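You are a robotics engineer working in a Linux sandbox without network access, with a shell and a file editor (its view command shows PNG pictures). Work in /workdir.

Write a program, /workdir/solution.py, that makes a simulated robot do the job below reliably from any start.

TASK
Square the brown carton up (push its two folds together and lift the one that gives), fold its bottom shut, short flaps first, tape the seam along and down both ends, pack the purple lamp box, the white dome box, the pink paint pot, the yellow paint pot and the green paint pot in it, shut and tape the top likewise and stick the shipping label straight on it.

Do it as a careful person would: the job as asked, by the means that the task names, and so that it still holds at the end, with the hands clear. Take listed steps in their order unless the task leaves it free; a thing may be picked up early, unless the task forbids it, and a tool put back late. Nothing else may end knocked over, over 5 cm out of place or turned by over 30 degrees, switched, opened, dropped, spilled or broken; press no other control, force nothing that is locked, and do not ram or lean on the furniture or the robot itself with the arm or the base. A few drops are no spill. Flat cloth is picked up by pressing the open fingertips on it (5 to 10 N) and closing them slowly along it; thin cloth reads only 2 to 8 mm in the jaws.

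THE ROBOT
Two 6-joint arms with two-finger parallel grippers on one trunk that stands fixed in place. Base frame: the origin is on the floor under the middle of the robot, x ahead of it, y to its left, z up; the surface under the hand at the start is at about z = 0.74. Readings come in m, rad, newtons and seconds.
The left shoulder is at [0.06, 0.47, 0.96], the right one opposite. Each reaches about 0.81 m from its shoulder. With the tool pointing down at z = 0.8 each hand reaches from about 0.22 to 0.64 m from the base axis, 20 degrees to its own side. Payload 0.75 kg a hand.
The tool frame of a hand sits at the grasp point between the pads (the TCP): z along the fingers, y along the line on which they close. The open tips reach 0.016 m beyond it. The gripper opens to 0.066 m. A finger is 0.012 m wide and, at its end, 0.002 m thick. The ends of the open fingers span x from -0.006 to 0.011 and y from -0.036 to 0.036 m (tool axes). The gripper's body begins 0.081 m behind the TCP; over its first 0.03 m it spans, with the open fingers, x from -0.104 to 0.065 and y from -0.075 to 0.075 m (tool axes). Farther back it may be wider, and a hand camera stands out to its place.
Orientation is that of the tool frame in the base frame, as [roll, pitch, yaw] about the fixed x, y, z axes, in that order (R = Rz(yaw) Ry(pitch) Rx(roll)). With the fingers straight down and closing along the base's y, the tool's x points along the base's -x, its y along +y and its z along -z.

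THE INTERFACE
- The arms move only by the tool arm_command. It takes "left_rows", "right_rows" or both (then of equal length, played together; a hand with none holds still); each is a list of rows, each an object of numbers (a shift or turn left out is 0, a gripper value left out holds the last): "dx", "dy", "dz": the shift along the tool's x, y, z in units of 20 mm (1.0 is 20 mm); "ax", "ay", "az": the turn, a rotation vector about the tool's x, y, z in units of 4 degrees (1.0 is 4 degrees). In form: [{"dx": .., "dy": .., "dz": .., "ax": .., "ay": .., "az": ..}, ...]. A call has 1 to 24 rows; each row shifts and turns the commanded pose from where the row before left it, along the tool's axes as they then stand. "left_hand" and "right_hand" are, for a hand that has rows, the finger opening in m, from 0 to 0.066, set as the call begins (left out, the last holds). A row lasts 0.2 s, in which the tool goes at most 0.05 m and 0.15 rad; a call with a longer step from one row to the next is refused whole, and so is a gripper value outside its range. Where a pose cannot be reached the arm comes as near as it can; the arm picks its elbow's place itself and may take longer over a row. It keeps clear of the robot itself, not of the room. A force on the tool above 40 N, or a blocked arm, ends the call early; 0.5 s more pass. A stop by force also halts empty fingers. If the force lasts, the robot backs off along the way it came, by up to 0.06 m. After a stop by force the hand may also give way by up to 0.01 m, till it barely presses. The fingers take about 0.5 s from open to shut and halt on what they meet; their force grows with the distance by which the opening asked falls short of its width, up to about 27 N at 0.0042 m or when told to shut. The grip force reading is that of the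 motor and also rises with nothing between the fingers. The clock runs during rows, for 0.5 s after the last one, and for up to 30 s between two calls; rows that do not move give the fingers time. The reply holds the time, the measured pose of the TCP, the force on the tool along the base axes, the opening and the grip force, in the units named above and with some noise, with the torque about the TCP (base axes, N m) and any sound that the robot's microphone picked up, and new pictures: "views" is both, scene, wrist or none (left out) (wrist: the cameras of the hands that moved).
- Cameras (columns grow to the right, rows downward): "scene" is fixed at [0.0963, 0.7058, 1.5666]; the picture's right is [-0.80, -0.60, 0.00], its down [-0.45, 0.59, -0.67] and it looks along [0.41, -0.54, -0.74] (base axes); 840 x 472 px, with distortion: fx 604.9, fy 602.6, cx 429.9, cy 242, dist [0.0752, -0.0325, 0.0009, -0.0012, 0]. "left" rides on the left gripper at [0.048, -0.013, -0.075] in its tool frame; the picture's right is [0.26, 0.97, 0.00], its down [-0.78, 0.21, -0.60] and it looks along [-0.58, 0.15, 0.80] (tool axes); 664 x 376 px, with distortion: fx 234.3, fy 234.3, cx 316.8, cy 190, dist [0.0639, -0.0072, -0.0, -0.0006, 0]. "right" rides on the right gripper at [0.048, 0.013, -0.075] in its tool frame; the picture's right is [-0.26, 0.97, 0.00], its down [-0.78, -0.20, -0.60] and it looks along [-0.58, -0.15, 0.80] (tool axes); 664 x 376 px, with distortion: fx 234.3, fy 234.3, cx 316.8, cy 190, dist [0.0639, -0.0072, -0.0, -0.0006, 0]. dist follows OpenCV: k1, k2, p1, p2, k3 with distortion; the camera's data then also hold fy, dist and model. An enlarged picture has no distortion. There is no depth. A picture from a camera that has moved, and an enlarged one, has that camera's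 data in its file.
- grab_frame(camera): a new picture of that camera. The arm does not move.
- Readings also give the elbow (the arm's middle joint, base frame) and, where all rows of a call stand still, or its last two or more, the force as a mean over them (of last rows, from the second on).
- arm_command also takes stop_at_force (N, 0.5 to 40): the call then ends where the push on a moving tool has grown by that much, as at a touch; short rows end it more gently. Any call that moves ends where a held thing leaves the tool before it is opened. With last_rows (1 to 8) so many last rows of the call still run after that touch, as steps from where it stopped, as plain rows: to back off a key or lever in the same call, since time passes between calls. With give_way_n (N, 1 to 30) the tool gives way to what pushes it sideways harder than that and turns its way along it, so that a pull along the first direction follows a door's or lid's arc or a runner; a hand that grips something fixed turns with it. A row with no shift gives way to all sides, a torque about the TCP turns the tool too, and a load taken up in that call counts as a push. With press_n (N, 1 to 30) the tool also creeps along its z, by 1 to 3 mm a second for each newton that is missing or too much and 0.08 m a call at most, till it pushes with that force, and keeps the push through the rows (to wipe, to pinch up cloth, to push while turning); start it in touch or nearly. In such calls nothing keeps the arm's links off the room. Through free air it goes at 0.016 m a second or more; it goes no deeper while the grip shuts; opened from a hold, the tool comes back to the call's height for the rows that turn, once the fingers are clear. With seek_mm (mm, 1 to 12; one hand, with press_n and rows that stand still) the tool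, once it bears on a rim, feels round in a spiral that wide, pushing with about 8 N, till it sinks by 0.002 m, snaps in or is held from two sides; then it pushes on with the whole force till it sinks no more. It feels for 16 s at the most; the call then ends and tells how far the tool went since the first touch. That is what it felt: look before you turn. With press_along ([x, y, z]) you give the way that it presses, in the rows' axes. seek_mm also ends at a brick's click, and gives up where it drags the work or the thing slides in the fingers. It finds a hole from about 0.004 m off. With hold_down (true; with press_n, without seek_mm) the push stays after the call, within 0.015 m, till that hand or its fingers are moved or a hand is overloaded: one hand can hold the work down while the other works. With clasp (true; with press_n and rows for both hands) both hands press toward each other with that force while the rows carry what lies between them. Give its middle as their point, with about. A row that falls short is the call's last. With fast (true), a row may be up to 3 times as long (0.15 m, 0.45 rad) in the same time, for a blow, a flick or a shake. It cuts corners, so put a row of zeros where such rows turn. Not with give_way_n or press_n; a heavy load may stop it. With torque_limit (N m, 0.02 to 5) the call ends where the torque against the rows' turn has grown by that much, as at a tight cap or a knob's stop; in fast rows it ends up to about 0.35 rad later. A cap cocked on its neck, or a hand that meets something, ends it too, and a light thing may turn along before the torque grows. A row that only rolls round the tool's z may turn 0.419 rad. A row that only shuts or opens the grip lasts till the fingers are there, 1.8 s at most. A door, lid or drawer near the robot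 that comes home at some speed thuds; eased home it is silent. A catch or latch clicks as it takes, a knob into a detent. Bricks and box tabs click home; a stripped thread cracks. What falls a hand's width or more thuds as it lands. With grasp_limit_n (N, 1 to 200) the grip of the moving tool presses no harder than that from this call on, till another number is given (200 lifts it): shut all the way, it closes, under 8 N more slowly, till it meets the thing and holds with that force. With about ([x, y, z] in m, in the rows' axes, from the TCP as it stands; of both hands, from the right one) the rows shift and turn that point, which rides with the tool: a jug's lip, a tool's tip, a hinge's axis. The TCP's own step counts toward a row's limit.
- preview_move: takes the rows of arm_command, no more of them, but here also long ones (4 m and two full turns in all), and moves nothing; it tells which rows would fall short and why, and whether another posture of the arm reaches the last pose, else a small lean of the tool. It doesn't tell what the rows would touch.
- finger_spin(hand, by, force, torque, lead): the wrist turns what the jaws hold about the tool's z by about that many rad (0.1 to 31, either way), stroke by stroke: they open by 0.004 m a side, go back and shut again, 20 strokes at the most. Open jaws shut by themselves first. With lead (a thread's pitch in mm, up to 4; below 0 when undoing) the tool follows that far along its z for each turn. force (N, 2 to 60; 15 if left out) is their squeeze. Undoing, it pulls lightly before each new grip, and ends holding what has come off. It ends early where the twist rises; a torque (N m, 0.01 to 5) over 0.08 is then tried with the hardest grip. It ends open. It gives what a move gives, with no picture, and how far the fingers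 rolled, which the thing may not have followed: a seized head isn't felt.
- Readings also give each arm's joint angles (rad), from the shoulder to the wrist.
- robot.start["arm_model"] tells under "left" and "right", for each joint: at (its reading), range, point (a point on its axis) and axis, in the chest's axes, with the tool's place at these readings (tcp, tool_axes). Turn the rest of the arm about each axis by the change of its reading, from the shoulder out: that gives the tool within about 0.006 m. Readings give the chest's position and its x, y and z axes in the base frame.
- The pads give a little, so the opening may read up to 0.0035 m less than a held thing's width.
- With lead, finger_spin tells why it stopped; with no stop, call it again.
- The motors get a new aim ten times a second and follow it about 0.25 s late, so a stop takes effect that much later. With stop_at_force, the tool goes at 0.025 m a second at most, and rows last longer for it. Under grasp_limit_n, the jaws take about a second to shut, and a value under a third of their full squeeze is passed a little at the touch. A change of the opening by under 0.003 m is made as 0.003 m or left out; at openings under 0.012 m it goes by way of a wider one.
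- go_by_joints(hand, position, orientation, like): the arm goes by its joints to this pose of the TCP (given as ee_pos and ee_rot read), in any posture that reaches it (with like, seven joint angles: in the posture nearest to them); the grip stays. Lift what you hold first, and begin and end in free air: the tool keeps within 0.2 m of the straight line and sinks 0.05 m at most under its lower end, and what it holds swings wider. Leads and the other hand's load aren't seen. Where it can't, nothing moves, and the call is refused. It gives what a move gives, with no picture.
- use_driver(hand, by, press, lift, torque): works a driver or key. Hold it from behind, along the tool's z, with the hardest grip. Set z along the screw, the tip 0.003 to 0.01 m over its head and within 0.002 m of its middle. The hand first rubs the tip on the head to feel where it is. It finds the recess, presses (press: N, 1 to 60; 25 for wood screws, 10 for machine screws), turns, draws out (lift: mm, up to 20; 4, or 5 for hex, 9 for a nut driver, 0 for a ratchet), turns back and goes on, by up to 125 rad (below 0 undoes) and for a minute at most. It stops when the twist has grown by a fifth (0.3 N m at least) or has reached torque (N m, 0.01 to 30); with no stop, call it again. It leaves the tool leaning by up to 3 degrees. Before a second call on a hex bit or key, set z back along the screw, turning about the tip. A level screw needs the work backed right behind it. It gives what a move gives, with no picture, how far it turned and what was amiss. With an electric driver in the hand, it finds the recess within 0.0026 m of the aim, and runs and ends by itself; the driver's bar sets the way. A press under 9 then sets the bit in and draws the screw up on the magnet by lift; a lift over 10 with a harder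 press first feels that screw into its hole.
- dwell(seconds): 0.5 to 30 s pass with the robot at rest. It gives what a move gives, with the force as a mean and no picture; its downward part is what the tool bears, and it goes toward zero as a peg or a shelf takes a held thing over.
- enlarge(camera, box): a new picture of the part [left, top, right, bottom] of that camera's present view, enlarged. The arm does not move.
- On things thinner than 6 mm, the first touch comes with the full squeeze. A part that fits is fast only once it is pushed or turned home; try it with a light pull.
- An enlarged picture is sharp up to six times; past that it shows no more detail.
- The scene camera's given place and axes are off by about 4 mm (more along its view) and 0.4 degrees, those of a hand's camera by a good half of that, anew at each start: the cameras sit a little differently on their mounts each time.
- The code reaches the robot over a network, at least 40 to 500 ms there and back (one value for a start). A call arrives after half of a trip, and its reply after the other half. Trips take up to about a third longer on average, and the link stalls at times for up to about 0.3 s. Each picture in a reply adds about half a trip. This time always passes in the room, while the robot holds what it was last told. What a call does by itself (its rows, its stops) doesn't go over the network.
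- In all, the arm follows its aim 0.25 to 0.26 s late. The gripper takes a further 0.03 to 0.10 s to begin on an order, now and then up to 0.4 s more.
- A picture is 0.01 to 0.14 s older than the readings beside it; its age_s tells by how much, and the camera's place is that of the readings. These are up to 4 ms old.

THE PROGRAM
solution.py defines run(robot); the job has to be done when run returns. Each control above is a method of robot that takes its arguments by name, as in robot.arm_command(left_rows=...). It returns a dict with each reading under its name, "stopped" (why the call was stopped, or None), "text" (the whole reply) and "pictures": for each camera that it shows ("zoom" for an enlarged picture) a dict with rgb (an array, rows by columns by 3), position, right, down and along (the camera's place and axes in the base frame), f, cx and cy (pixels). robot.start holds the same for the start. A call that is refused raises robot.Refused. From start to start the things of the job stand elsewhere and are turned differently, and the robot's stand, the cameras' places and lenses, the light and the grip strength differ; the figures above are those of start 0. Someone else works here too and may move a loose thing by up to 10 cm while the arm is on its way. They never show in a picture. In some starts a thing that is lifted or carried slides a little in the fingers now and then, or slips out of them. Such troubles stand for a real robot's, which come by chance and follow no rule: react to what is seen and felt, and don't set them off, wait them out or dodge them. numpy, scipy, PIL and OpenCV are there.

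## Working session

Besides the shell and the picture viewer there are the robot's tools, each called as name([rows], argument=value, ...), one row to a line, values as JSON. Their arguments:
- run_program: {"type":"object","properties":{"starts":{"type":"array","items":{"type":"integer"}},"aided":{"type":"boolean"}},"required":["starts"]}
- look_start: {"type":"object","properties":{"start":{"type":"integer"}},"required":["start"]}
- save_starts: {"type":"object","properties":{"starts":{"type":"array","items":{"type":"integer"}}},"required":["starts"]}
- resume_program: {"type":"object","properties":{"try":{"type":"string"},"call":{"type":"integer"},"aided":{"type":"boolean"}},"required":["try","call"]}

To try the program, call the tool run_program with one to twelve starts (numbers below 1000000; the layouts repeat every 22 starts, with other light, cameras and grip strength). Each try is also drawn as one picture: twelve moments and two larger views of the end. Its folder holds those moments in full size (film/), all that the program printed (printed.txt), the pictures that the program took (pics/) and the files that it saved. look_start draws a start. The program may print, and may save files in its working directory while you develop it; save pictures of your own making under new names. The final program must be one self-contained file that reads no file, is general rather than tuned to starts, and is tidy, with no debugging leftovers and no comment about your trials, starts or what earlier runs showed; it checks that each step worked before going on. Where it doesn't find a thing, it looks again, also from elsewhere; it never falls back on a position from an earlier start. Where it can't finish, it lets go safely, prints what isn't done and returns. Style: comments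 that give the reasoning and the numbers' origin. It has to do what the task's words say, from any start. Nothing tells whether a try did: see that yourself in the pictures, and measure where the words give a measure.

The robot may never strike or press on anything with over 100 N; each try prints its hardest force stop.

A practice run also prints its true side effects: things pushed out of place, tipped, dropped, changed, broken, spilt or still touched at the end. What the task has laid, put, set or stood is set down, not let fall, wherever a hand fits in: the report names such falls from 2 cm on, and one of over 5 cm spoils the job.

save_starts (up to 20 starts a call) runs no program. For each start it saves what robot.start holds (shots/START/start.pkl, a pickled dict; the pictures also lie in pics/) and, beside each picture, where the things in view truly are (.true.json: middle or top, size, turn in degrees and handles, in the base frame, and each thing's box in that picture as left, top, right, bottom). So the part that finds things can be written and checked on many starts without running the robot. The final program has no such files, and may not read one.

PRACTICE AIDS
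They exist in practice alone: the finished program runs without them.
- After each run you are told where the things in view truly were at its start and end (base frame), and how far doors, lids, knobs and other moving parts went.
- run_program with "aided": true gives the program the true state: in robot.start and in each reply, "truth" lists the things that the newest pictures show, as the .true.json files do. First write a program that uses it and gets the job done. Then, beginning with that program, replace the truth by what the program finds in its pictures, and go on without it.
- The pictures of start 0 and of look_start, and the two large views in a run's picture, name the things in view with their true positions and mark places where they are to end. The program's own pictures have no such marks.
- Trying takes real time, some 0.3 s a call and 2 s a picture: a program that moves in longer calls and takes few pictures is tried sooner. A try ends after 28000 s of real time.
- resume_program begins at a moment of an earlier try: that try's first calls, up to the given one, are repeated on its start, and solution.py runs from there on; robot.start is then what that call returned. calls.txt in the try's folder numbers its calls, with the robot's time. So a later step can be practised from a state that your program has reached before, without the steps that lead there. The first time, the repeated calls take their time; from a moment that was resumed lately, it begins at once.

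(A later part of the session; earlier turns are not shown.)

View /workdir/runs/104_start94/film.png

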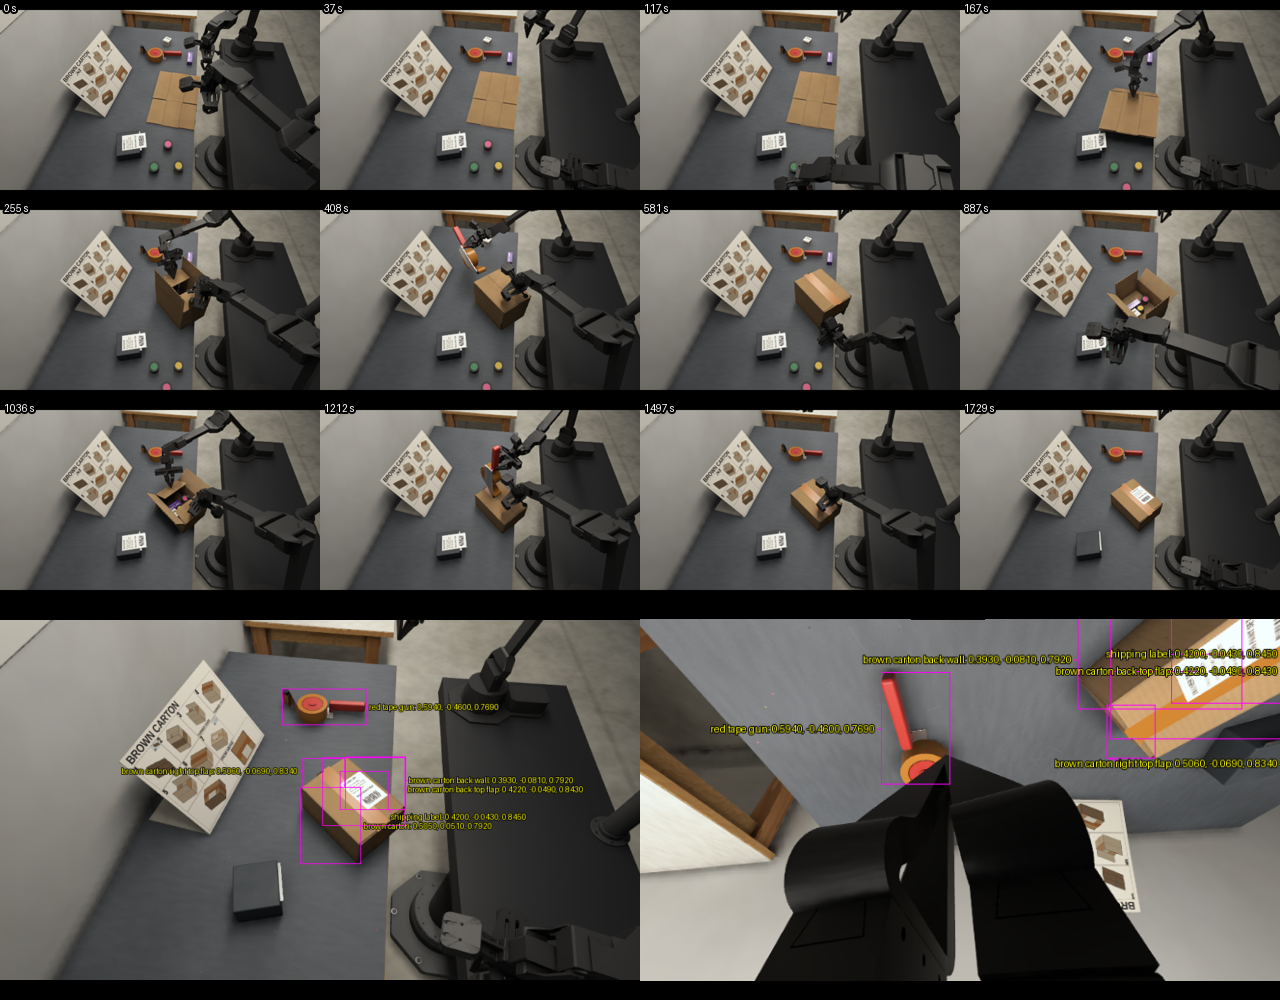

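View /workdir/runs/104_start102/film.png

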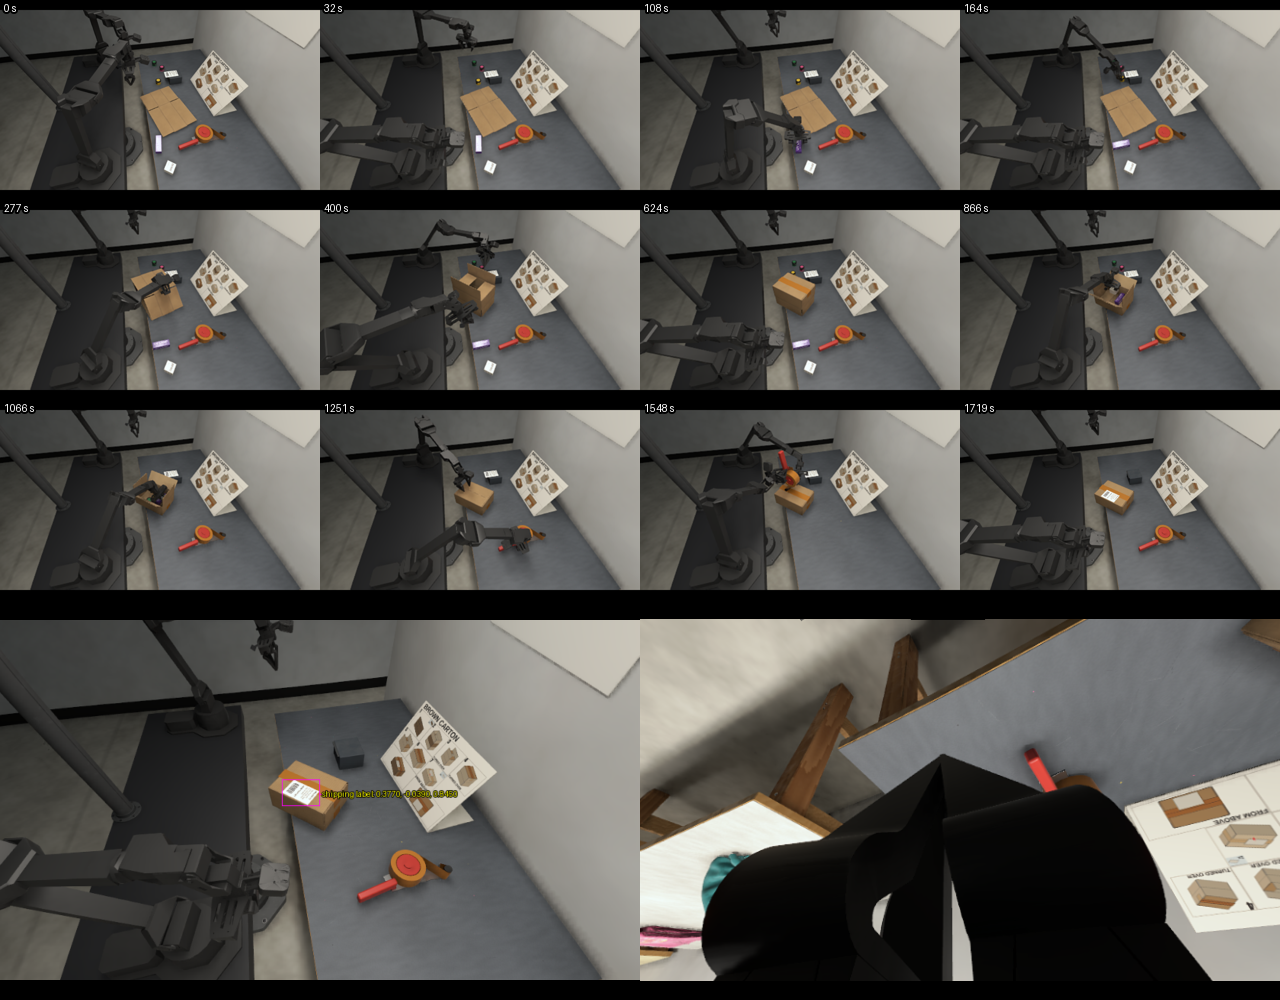

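```bash
cd /workdir; ls runs/104_start94/pics | grep png | tr '\n' ' '; echo; cat dev/v1.py; cat src/l_tape.py
```

```text
000_left.png 000_right.png 000_scene.png 004_scene.png 005_zoom.png 006_zoom.png 007_zoom.png 008_left.png 009_left.png 011_left.png 012_left.png 014_left.png 015_left.png 017_left.png 018_left.png 021_right.png 023_right.png 024_right.png 026_right.png 027_right.png 029_right.png 030_right.png 032_right.png 035_zoom.png 037_zoom.png 038_zoom.png 041_left.png 048_left.png 065_zoom.png 090_zoom.png 091_zoom.png 092_zoom.png 093_zoom.png 099_zoom.png 110_zoom.png 111_zoom.png 112_zoom.png 119_zoom.png 133_zoom.png 134_zoom.png 135_zoom.png 136_zoom.png 137_zoom.png 138_zoom.png 145_zoom.png 156_zoom.png 157_zoom.png 158_zoom.png 161_zoom.png 167_right.png 169_right.png 183_right.png 214_right.png 225_right.png 229_zoom.png 230_zoom.png 231_zoom.png 232_zoom.png 242_zoom.png 268_zoom.png 269_zoom.png 270_zoom.png 274_zoom.png 282_zoom.png 283_zoom.png 285_zoom.png 289_zoom.png 297_zoom.png 298_zoom.png 299_zoom.png 300_zoom.png 301_zoom.png 302_zoom.png 304_right.png 307_right.png 319_right.png 321_zoom.png 322_zoom.png 323_zoom.png 325_right.png 329_right.png 344_right.png 346_zoom.png 347_zoom.png 348_zoom.png 352_left.png 356_left.png 371_left.png 373_zoom.png 374_zoom.png 375_zoom.png 377_left.png 384_left.png 394_left.png 396_zoom.png 397_zoom.png 398_zoom.png 400_left.png 406_left.png 420_left.png 423_zoom.png 424_zoom.png 425_zoom.png 428_left.png 443_zoom.png 444_zoom.png 445_zoom.png 448_left.png 467_zoom.png 468_zoom.png 469_zoom.png 472_left.png 475_zoom.png 476_zoom.png 477_zoom.png 481_zoom.png 491_zoom.png 492_zoom.png 493_zoom.png 494_zoom.png 495_zoom.png 496_zoom.png 505_zoom.png 513_zoom.png 514_zoom.png 515_zoom.png 517_zoom.png 524_right.png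 529_right.png 541_right.png 570_right.png 572_right.png 581_right.png 585_zoom.png 586_zoom.png 587_zoom.png 589_zoom.png 595_right.png 597_right.png 608_right.png 637_right.png 647_right.png 651_zoom.png 652_zoom.png 653_zoom.png 655_zoom.png 662_right.png 667_right.png 678_right.png 707_right.png 715_right.png 719_zoom.png 720_zoom.png 721_zoom.png 722_zoom.png 726_left.png 737_zoom.png 759_zoom.png 
import sys; sys.path.insert(0,'/workdir/dev')
from dv import *
run=sys.argv[1]; ims=[]
for n in sys.argv[2:]:
    f=glob.glob(f'/workdir/runs/{run}/pics/{int(n):03d}_*.png')[0]; im=cv2.imread(f)[:,:,::-1]
    im=cv2.resize(im,(640,int(640*im.shape[0]/im.shape[1])),interpolation=cv2.INTER_AREA); im=np.clip(255*(im/255)**0.75,0,255).astype(np.uint8).copy()
    cv2.putText(im,n,(5,20),0,0.7,(255,255,0),2); ims.append(im)
show(ims,3 if len(ims)>4 else 2)


# ------------------------------------------------------------------- taping

# Parts of the gun's outline that the right camera sees while holding it: the handle's end and sides and
# the hub's rim, each with the width over which it is sampled, and its weight.
HUB = circle(35, 9.3, 26, 35.5, np.arange(110, 251, 8))
GUN_MARKS = [(np.array([(-0.151, y, 0.016, -1, 0, 0, 0) for y in np.linspace(-0.024, -0.011, 6)]), 0.004, 1),
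             (np.array([(x, y, 0.014, 0, k, 0, 0) for x in (-0.14, -0.12, -0.1) for y, k in ((-0.0285, -1), (-0.006, 1))]), 0.002, 0.5),
             (HUB, 0.0015, 1)]
HANDLE = rectangle((-151, -30), (-28.5, -6), 16, 38)
RIM = vec(0.140, -0.062, -0.029)         # where the roller's rim meets the table as the gun is rolled up
# A stop is the roller's x and z over the deck, the gun's pitch, and the push along x and z. The first one is
# off the far wall, as low as the roll stays clear of the table; the tape's free end hangs 15 mm lower still.
START = (-0.158, -0.036, -152, 0, 0)


class Taping(Folding):

    def gun_on_deck(self, x, z, pitch):
        """The gun's pose with its roller's axis at x, z of the deck and its nose `pitch` degrees up."""
        R = turn(Y, pitch) @ np.c_[-X, Z, Y]
        return self.carton.deck * Pose(np.stack(np.broadcast_arrays(x, 0 * x, z), -1) - R @ ROLLER, R)

    def gun_track(self, stops, q):
        """Joint angles that lead the roller from stop to stop, and the push at each."""
        stops, track = np.array(stops, float), []
        fine = np.concatenate([stops[:1]] + [
            np.linspace(a, b, int(np.max(np.abs(b - a)[:3] / (0.012, 0.012, 5))) + 2)[1:] for a, b in zip(stops, stops[1:])])
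        for x, z, pitch in fine[:, :3]:
            q = self.right.solve(self.gun_on_deck(x, z, pitch) * self.gun_held.inv(), q)
            track.append(q)
        return np.array(track), fine[:, 3:] @ self.carton.deck.R.T[[0, 2]]

    def gun_sweep(self, stops, q):
        return self.sweep("right", self.gun_track(stops, q)[0][::-3], 0.022, placed(self.gun_held, GUN))

    def pry(self):
        """How many degrees the gun is levered round between the pads, which forces them apart. They are 12.5 mm wide."""
        opening = self.opening("right")
        self.handle_width = min(self.handle_width, opening)
        angle = np.degrees(np.arccos(self.handle_width / np.hypot(opening, 0.0125)) - np.arctan2(0.0125, opening))
        return angle if angle > 2.5 else 0.0

    def roll(self, stops, speed=0.03):
        """Lead the roller on through stops. Tells where it then is on the deck."""
        track, pushes = self.gun_track([self.stop] + stops, self.right.q)
        self.heard, self.stop = "", stops[-1]
        self.move(right=[self.right.pressing(q, push, self.gun_held(ROLLER)) for q, push in zip(track, pushes)][1:],
                  speed=speed, spin=15, hold=1)
        roll(self, np.round(self.stop, 3))
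        self.holds("right", "gun")
        # The near wall levers the gun's nose down in the jaws; the top and the far wall lever it up.
        if any(self.stop[3:]):
            self.levered = -1 if self.stop[3] < 0 else 1
        self.hold_gun(self.gun_seat * Pose().turned(Z, self.levered * self.pry(), GUN_PINCH))
        return (self.carton.deck.inv() * self.at("right") * self.gun_held)(ROLLER)

    def hold_gun(self, pose):
        self.gun_held = pose
        self.right.load, self.right.weight = placed(pose, GUN), (4.3, pose((0.015, -0.003, -0.002)))

    def see_gun(self):
        """Find how the gun has drooped and slid in the jaws, by its red hub and the far end of its handle."""
        self.holds("right", "gun")
        view = self.look("right")
        droop, slide, aside, sense = grid(np.arange(-12, 48), np.arange(-7, 8) * 0.002, np.arange(-2, 3) * 0.0015, [-1, 1])
        seats = GUN_GRIP.inv() * Pose(np.outer(slide, X)).turned(Y, droop, GUN_PINCH)
        poses = seats * Pose().turned(Z, sense * self.pry(), GUN_PINCH)
        image, seen = likeness(view, "gun"), self.at("right") * poses * Pose(np.outer(aside, Y))
        fits = sum(weight * contrast(view, [image], outline, seen, width) for outline, width, weight in GUN_MARKS)
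        best = fits.argmax()
        log("see gun", round(fits[best], 2), droop[best], slide[best], aside[best], sense[best] * self.pry())
        # A true fit scores 1 to 2, a false one up to 0.7.
        if fits[best] > 0.9:
            self.gun_seat, self.levered = seats[best], sense[best]
            self.hold_gun(poses[best])
        else:
            # If it has slid far, only its handle is left in the picture, which tells just how far.
            droop, slide, angle = grid(np.arange(-12, 48, 4), np.arange(-0.012, 0.11, 0.004), np.arange(-24, 25, 3))
            seen = self.at("right") * GUN_GRIP.inv() * Pose(np.outer(slide, X)).turned(Y, droop, GUN_PINCH).turned(Z, angle, GUN_PINCH)
            fits = sum(contrast(view, [image], HANDLE[HANDLE[:, 3] == facing], seen, 0.004) for facing in (-1, 0))
            log("slid", fits.max(), slide[fits.argmax()])
            if fits.max() > 1 and slide[fits.argmax()] > 0.016:
                self.gun_seat = GUN_GRIP.inv() * Pose(X * slide[fits.argmax()])
                self.hold_gun(self.gun_seat)
        self.held("right", "gun", "seen")

    def plan_gun(self, gun, without=()):
        """The posture over the lying gun, and the hand's poses on it and as it is rolled up on edge.

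        Lifted flat, the gun would twist in all but the strongest grip; so its roller stays on the table meanwhile."""
        # The wrist stays bent upward, as in taping. For that the forearm's roll has to be off its stop, so the fingers come aslant.
        slant, swing = grid(np.arange(0, 26), np.arange(0.3, -1.3, -0.15))
        # The shoulder cannot lift the gun further out than 0.55 m, so it is drawn in meanwhile.
        draw, grip = np.clip(np.linalg.norm((gun.p - SHOULDER["right"])[:2]) - 0.5, 0, 0.08), self.gun_held.inv()
        on = gun * Pose().turned(X, slant, GUN_PINCH) * grip
        rolled = [gun * Pose(np.outer((angle / 70) ** 2, -X * draw)) * Pose().turned(X, angle, RIM).turned(Y, angle ** 2 / 330, RIM)
                  .turned(Z, swing * (angle - slant), RIM) * grip for angle in np.maximum(slant, np.c_[[0, 25, 40, 55, 70]])]
        steps, room = stack([on * Pose(-Z * 0.08), on, *rolled, rolled[-1].shifted(Z * 0.05)]), self.obstacles("right", ["gun", *without])[1:]
        bare, laden = (self.gaps("right", room, 0.04, load) for load in ((), placed(self.gun_held, GUN)))

        def cost(q, k):
            return np.where(q[:, 4] < 0, crowding(bare(q)) + (k > 2 and crowding(laden(q), -0.01)), np.inf)
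        i, track, _ = best_track(self.right, steps, cost, slant + 2 * abs(swing))
        log("gun", slant[i], swing[i], round(_, 1), track[1], track[-1])
        return track, [steps[i, k] for k in range(1, len(track))]

    def take_gun(self):
        arm, planned, self.gun_held = self.right, self.things["gun"], GUN_GRIP.inv()
        track, way = self.plan_gun(planned)
        self.go("right", track[0], 0.05)
        take = self.see_thing("gun", "right") * way[0]
        # The fingers come down well behind the roll, and from there its hub shows just how far to go on.
        back = planned.R @ (-0.008 * X)
        self.move(right=[take.shifted(back) * Pose(-Z * 0.05), take.shifted(back)], speed=0.08)
        self.settle("right")
        view, shifts = self.look("right"), np.stack(grid(np.arange(-16, 17) * 0.0005, np.arange(-8, 9) * 0.001, [0]), -1)
        fits = contrast(view, [likeness(view, "gun")], HUB, self.things["gun"] * Pose(shifts), 0.001)
        log("hub", fits.max(), shifts[fits.argmax()])
        if fits.max() < 0.25:
            raise Trouble("the gun was moved")
        gun = self.things["gun"] * Pose(shifts[fits.argmax()])
        way = [gun * planned.inv() * pose for pose in way]
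        self.move(right=way[0], speed=0.03)
        self.settle("right")
        self.grip("right", 0.0)
        self.move(right=way[1], speed=0.02)
        self.holds("right", "gun")
        self.held("right", "gun", "gripped")
        self.taken = (self.things.pop("gun"), track[0], track[1])
        if not self.gun_home or (self.gun_home.gap(gun)[0] > 0.04 and "gun" not in self.fallen):
            self.gun_home = gun
        arm.carried, arm.trim = "gun", np.zeros(6)
        self.gun_seat, self.levered, self.handle_width = self.gun_held, -1, 0.0222
        self.hold_gun(self.gun_seat)
        self.move(right=way[2:], speed=0.06, spin=25)

    def put_gun_back(self):
        arm = self.right
        self.see_gun()
        self.go("right", self.plan_gun(self.gun_home)[0][-1])
        self.holds("right", "gun")
        # Once the table bears its roller, a gun that was levered round squares itself in the jaws again.
        self.hold_gun(self.gun_seat)
        way = self.plan_gun(self.gun_home)[1]
        self.move(right=way[-2:0:-1], speed=0.06, spin=25)
        self.held("right", "gun", "down")
        arm.unload()
        self.things["gun"], self.gun_held = self.gun_home, GUN_GRIP.inv()
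        self.move(right=way[0], speed=0.02, widths={"right": self.opening("right") + 0.008})
        self.grip("right", 0.05)
        self.move(right=way[0] * Pose(-Z * 0.07), speed=0.08)
        self.things["gun"] = find_thing("gun", [self.look("right")], self.gun_home) or self.gun_home
        log("gun home", self.gun_home.gap(self.things["gun"]))
        if self.gun_astray():
            self.fallen.add("gun")

    def gun_astray(self):
        """Whether it lies well over half of the allowed 5 cm or 30 degrees from its place."""
        distance, angle = self.gun_home.gap(self.things["gun"])
        return distance > 0.03 or angle > 18

    def start_strip(self):
        """Press the roller on the far wall till the tape is heard to run off. Tells the wall's place and the push."""
        self.stop = START
        self.save("pre")
        self.roll([START])
        for k, force in enumerate((5, 7, 9, 11)):
            x = self.roll([(-0.136, START[1] + 0.002 * k + dz, START[2], force, 0) for dz in (0, 0.004)])[0]
            if "rip" in self.heard:
                return np.clip(x, -0.142, -0.13), force
        self.roll([START])
        raise Trouble("the tape does not take")

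    def run_tape(self, stops, speed=0.03):
        """Roll on with the tape stuck down. It tears where the roller goes far without pressing it on."""
        place = self.roll(stops, speed)
        if "snap" in self.heard:
            raise Trouble("the tape tore")
        return place

    def lay_tail(self, z):
        """Take the roller round the near corner and down the wall. Tells the place that it was last aimed at."""
        # It has to come at the wall below the corner, or it rides up over it.
        high = self.run_tape([(0.128, z + 0.002, -62, 0, 0), (0.146, 0.008, -42, 0, 0), (0.148, -0.014, -27, 0, 0)])[2] + 0.014
        x, z = 0.139, -0.014 - np.clip(high, -0.006, 0.015)
        self.save("air")
        # The hand has to stay above the platform, so the wall has a long lever on the gun, and a weak grip gives way.
        # It grows firmer as it does so: the hand turns on after the gun until the push holds.
        for _ in range(9):
            before = x, self.pry()
            x = np.clip(self.run_tape([(x, z, -27, -6, 0)])[0], 0.126, 0.155)
            if abs(x - before[0]) < 0.003 and self.pry() - before[1] < 1.5:
                break
        self.run_tape([(x, z - 0.016, -27, -6, 0)])
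        self.run_tape([(x, -0.046, -27, -6, 0)])
        return x, -0.046

    def cut_strip(self, x, z):
        """Tip the gun forward on the near wall till its blade is heard to part the tape."""
        for force in (3.5, 6):
            for pitch in (44, 52, 58, 64):
                a = np.radians(pitch)
                self.roll([(x + max(0, 0.025 * np.sin(a) - 0.011 * np.cos(a) - 0.012), z, -pitch, -force, 0)])
                if "snap" in self.heard:
                    self.roll([(x + 0.035, z + 0.01, -pitch, 0, 0)])
                    return
            self.roll([(x, z, -27, -6, 0)])
        raise Trouble("the tape was not cut")

    def lay_strip(self):
        """Lay one strip from down the far end, along the seam, to down the near end, and cut it."""
        middle = (-0.03, 0.012, -90, 0, 0)
        first = [START, (-0.136, -0.007, -157, 0, 0), (-0.124, 0.02, -130, 0, 0), (-0.105, 0.012, -105, 0, 0), middle]
        second = [middle, (0.116, 0.012, -76, 0, 0), (0.146, 0.008, -42, 0, 0),
                  (0.136, -0.014, -27, 0, 0), (0.136, -0.046, -27, 0, 0), (0.15, -0.046, -60, 0, 0)]
        q = min(postures("right", self.gun_on_deck(np.array(START[0]), *START[1:3]) * GUN_GRIP), key=lambda q: q[4])
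        self.hold_down("left", [(x, 0, 0) for x in (0.05, 0.065, 0.08, 0.095)], OPEN, 18, self.gun_sweep(first, q), 0.075)
        self.note("hold")
        self.take_gun()
        self.go("right", self.gun_track([np.add(START, (-0.005, 0.05, 0, 0, 0))], q)[0][0])
        self.see_gun()
        distance, angle = self.gun_seat.gap(GUN_GRIP.inv())
        if distance > 0.025 or angle > 10:
            raise Trouble("the gun has shifted in the jaws")
        self.move(right=self.gun_track(first + second, q)[0][0], speed=0.06)
        x, force = self.start_strip()
        self.run_tape([(x, -0.007, -157, force, 0), (x, 0.008, -145, 5, 0)])
        self.run_tape([(x + 0.012, 0.021, -128, 0, 0), (x + 0.028, 0.019, -108, 0, 0)])
        z = np.clip(self.run_tape([(x + 0.034, 0.012, -98, 0, -10)])[2], 0.008, 0.014)
        self.run_tape([(-0.06, z, -90, 0, -10), (-0.03, z, -90, 0, -10)], 0.04)
        # The strip holds the flaps by now, so the left hand can step aside and only keep the carton from sliding.
        self.let_go("left")
        self.hold_down("left", [(x, y, 0) for x in (0.02, 0.05, 0.08) for y in (-0.052, -0.064)], 0.0, 16,
                       self.gun_sweep(second, self.right.q), 0.03, loose=False)
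        self.note("hold2")
        self.save("hop")
        self.run_tape([(0.03, z, -86, 0, -10), (0.07, z, -82, 0, -10)], 0.04)
        self.run_tape([(0.116, z, -76, 0, -9)], 0.04)
        self.cut_strip(*self.lay_tail(z))

    def tape(self):
        flaps = [(wall, self.carton.end_up) for wall in LONG_WALLS]
        # A trouble after the cut calls for no second strip.
        if not self.strip_laid:
            try:
                self.plan_gun(self.things["gun"])
            except NoRoom:            # goods may stand in the way of the hand
                self.clear(WORK_SPACE + self.sweep("right", self.plan_gun(self.things["gun"], ITEMS)[0], 0.05, placed(self.gun_held, GUN)))
                self.park("right")
            try:
                self.lay_strip()
            except Trouble:
                self.carton = self.carton.folded(dict.fromkeys(flaps, CREASED))
                raise
            self.strip_laid = True
            self.move(right=self.right.aim.shifted(Z * 0.07), speed=0.08)
            self.let_go("left")
            self.park("left")
            self.put_gun_back()
        if self.gun_astray() and self.tries < 4:
            self.take_gun()
            self.put_gun_back()
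        self.park("right")
        # Loose flaps spring back to 53 degrees. Shut ones hardly show in the outline, and may read as low as 69.
        self.carton = self.carton.folded(dict.fromkeys(flaps, 80))
        self.see_carton()
        self.strip_laid = False
        if min(self.upper_flaps()) < 63:
            raise Trouble("the tape does not hold the flaps")
        self.carton = self.carton.folded(dict.fromkeys(flaps, 90))
```

```bash
cd /workdir; cat src/p_job.py; cat src/0_head.txt
```

```text
# ------------------------------------------------------------------ the job

TRIES = 7


class Job(Labelling):

    def withdraw(self):
        """Let go of everything safely and bring the hands clear."""
        for hand in HANDS:
            arm = self.arms[hand]
            if arm.carried and not self.has(hand, arm.carried):
                # It has slipped out, and is to be looked for below the hand.
                self.fallen.add(arm.carried)
                below = self.taken[0].shifted((arm.aim.p - forward(hand, self.taken[2]).p) * [1, 1, 0])
                inside = self.carton.deck.inv() * below
                if self.carton.shut and self.carton.end_up > 0 and arm.carried in ITEMS and (np.abs(inside.p[:2]) < (LONG / 2, WIDE / 2)).all():
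                    self.packed[arm.carried] = inside.shifted(2 * BOARD * Z)
                else:
                    self.things[arm.carried] = below
                arm.unload()
            if np.abs(arm.q - self.rests[hand]).max() > 0.2 and not arm.carried:
                arm.unload()
                self.grip(hand, min(self.opening(hand) + 0.012, OPEN))
                self.back_off(hand)
        for hand in HANDS:
            if self.arms[hand].carried:
                self.back_off(hand)
                self.park(OTHER[hand])
                if self.arms[hand].carried == "gun":
                    self.put_gun_back()
                else:
                    self.set_down(hand, *self.taken)

    def back_off(self, hand):
        """Draw a hand back along its fingers or upward, whichever has more room."""
        arm, here = self.arms[hand], self.at(hand)
        outward = np.array([unit(Z * up - here.R[:, 2] * (1 - up)) for up in ((1,) if arm.carried else (0, 0.3, 0.6, 1))])
        gaps = self.gaps(hand, self.obstacles(hand), self.opening(hand))
        try:
            track = best_track(arm, stack([here.shifted(outward * way) for way in (0.02, 0.06)]),
                               lambda q, k: 4 - 100 * gaps(q), near=50 * arm.q)[1]
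            self.move(**{hand: forward(hand, track[-1])}, speed=0.06)
        except Trouble:
            pass

    def attempt(self, step, *arguments):
        """Do a step from a fresh look at the table; if it goes wrong, let go and begin it again."""
        self.leeway = 0.0
        for self.tries in range(TRIES):
            try:
                if self.tries:
                    self.withdraw()
                self.look_round()
                self.save(f"{step.__name__}{''.join(map(str, arguments))}_{self.carton.end_up * self.carton.stands}_{self.tries}")
                if step != self.square:
                    self.clear(WORK_SPACE)
                return step(*arguments)
            except Trouble as trouble:
                print(f"Trouble: {trouble}.")
                self.trouble(trouble)
                if isinstance(trouble, NoRoom):
                    self.leeway = min(self.leeway + 0.004, 0.012)
        raise Trouble("the step failed each time")

    def steps(self):
        """What is to be done, in order: its words, its method and that method's arguments."""
        def shutting(end):
            return [(f"fold the short {end} flaps", self.fold_short_flaps), (f"fold the long {end} flaps", self.fold_long_flaps),
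                    (f"tape the {end}", self.tape)]
        return [("square the carton", self.square), ("stand it bottom up", self.stand_up, -1), *shutting("bottom"),
                ("lay it on its side", self.lay_down), ("stand it upright", self.stand_up, 1), ("spread its long flaps", self.splay),
                *[(f"pack the {name} {'box' if name in ('lamp', 'dome') else 'pot'}", self.pack, name) for name in ITEMS],
                ("move the goods clear of the flaps", self.make_way), *shutting("top"), ("stick the label on", self.label)]


def run(robot):
    job = Job(robot)
    steps = job.steps()
    try:
        job.survey()
        while steps:
            job.attempt(*steps[0][1:])
            steps.pop(0)
        print("The carton is packed, taped and labelled.")
    except Trouble as trouble:
        print(f"Stopped, as {trouble}. Not done: {', '.join(step[0] for step in steps)}.")
        with suppress(Trouble):
            job.withdraw()
            for hand in HANDS:
                job.park(hand)
"""Make up a carton, pack it, tape it and label it, with two soft arms and three cameras.

The arms' readings are off by degrees, so the arms and the cameras are first calibrated on the flat
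carton. Every step then begins with a fresh look at the table, plans its motions on a model of boxes,
and checks by sight, touch or sound that it worked. A step that did not is let go of and begun again.
"""
```

```bash
cd /workdir; python dev/v1.py 104_start94 229 230 231 232 268 269 585 586 651 719 720 721 722 726 759 && echo ok
```

```text
ok
```

View /workdir/v/m1.png

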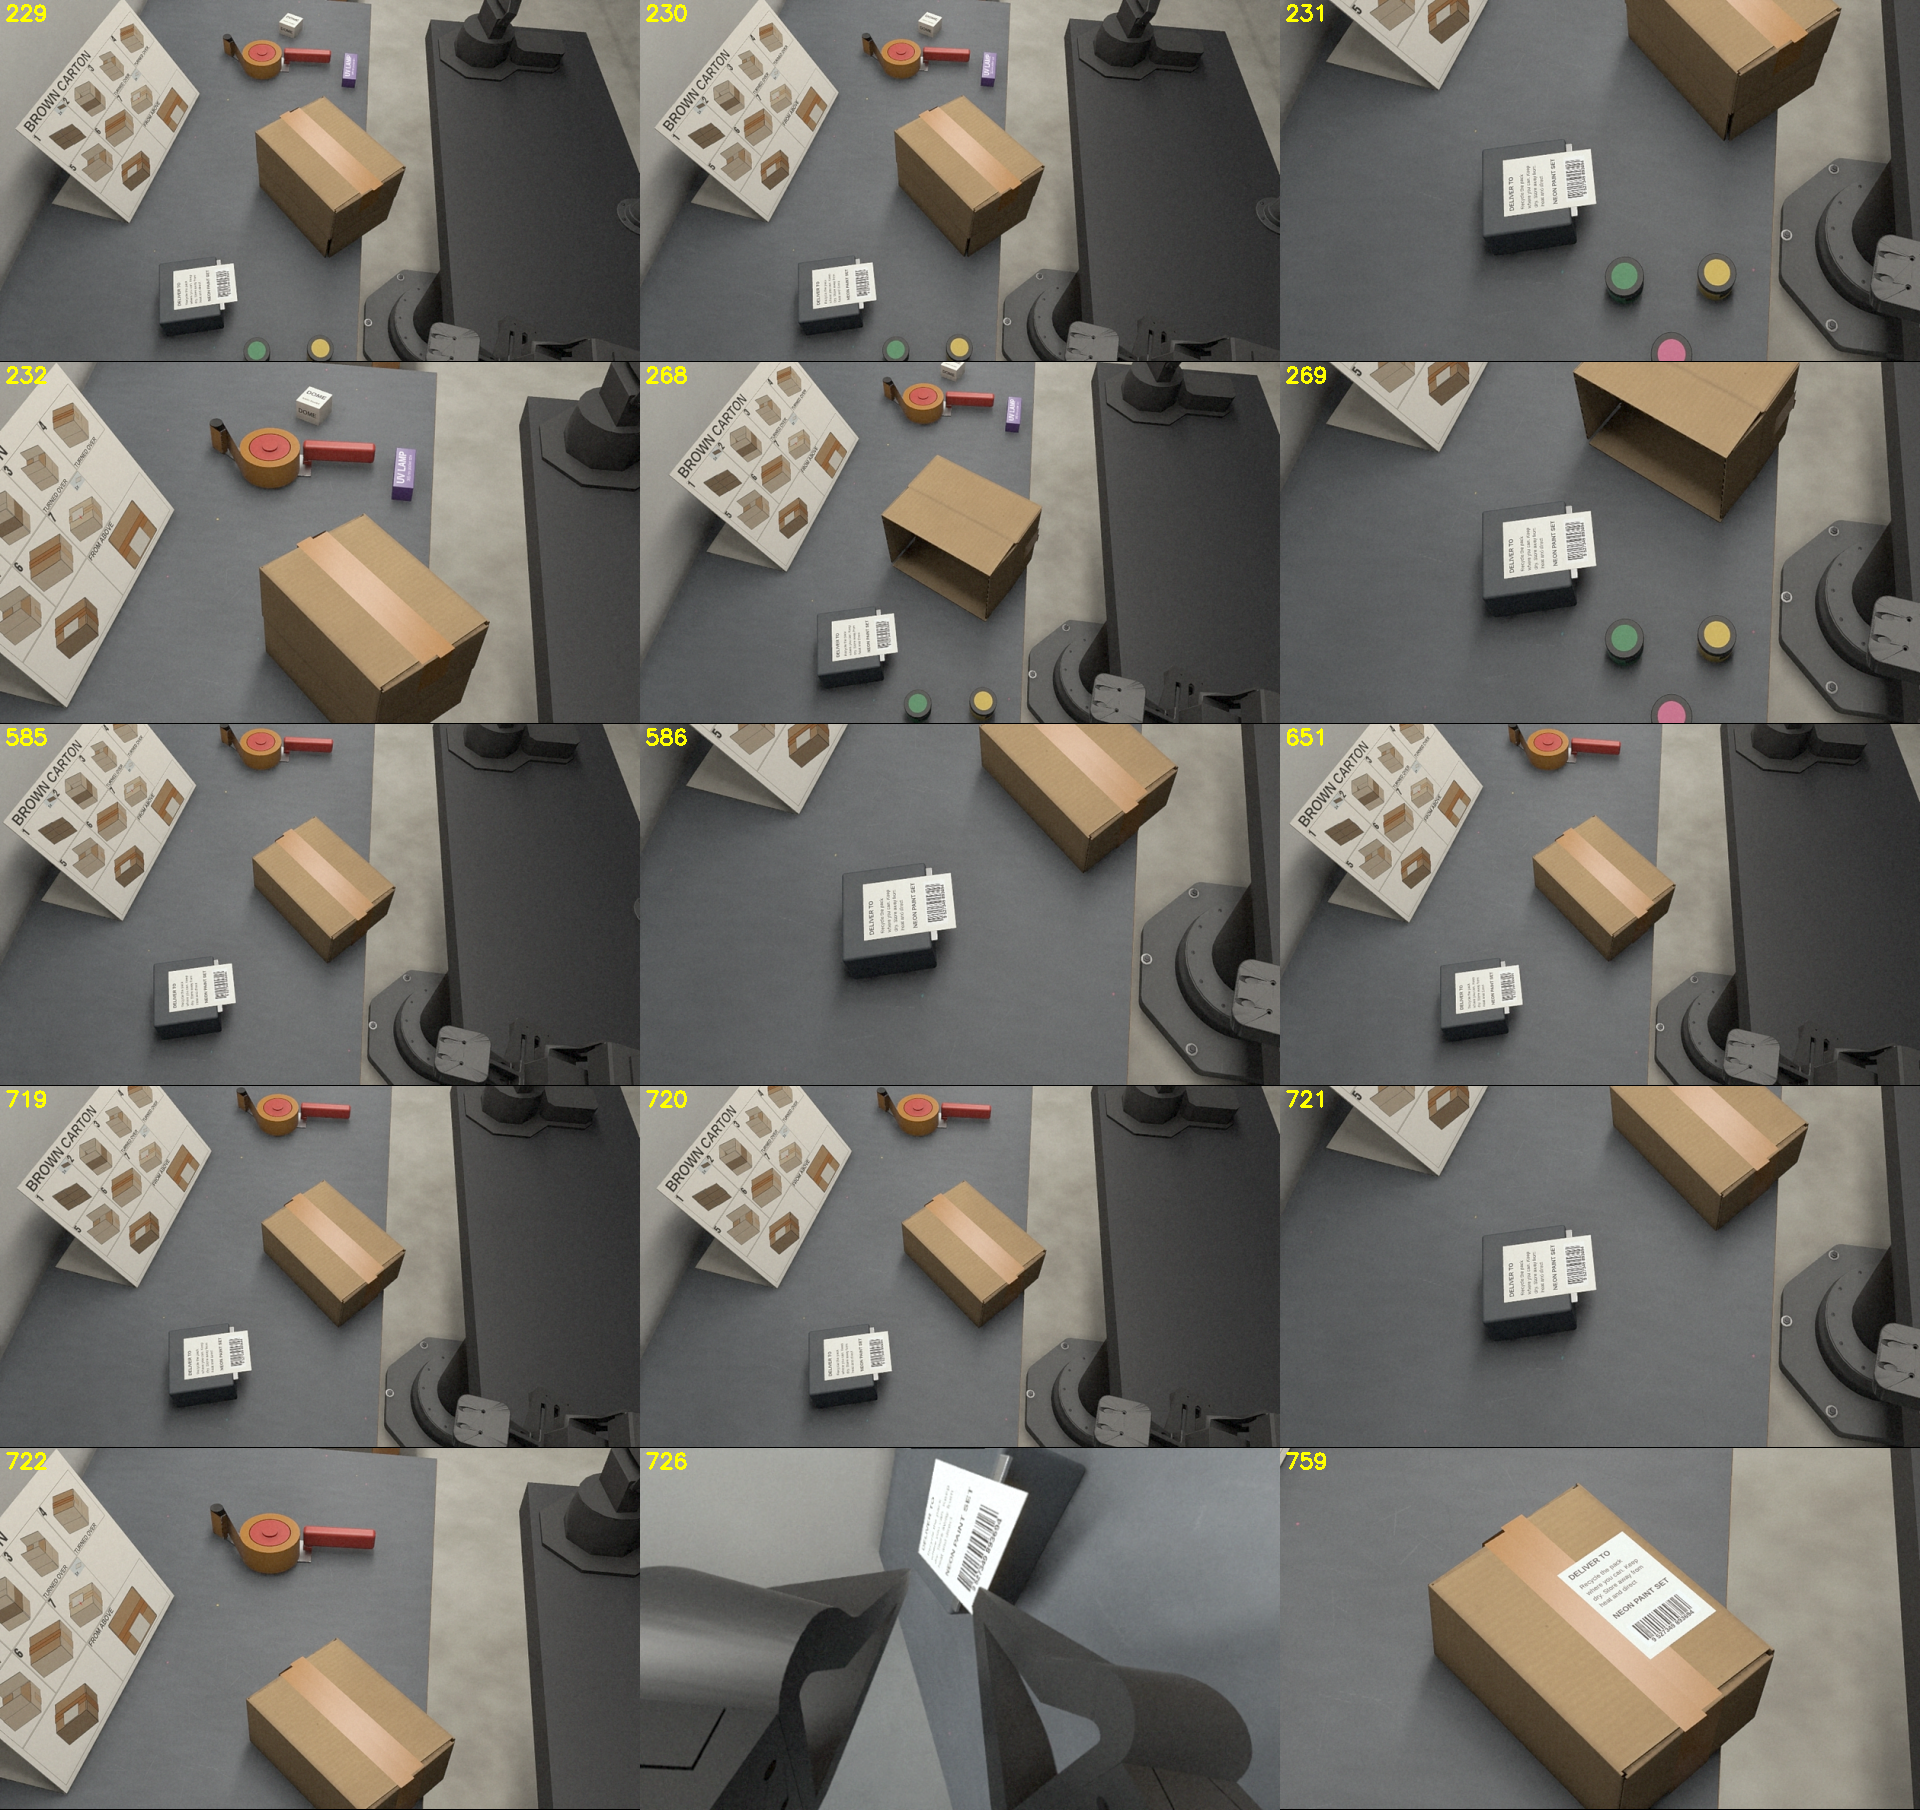

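```bash
cd /workdir; cat > dev/v_end.py <<'E'
import sys, glob, cv2, numpy as np
run=sys.argv[1]; starts=sys.argv[2:]
ims=[]
for s in starts:
    f=sorted(glob.glob(f'/workdir/runs/{run}_start{s}/pics/*_zoom.png'))[-1]
    im=cv2.imread(f); h,w=im.shape[:2]
    im=im[:, max(0,w//2-int(h*0.62)):w//2+int(h*0.62)]
    im=cv2.resize(im,(640,516),interpolation=cv2.INTER_CUBIC)
    im=np.clip(255*(im/255)**0.55,0,255).astype(np.uint8)
    hsv=cv2.cvtColor(cv2.GaussianBlur(im,(0,0),1.0),cv2.COLOR_BGR2HSV).astype(float); hsv[...,1]=np.clip(hsv[...,1]*1.7,0,255)
    im=cv2.cvtColor(hsv.astype(np.uint8),cv2.COLOR_HSV2BGR)
    cv2.putText(im,s,(5,25),0,0.9,(0,255,255),2); ims.append(im)
while len(ims)%3: ims.append(ims[0]*0)
cv2.imwrite('/workdir/v/m1.png',np.vstack([np.hstack(ims[i:i+3]) for i in range(0,len(ims),3)]))
E
python dev/v_end.py 104 93 94 95 96 97 98 99 100 101 102 103 104
```

```text
(no output)
```

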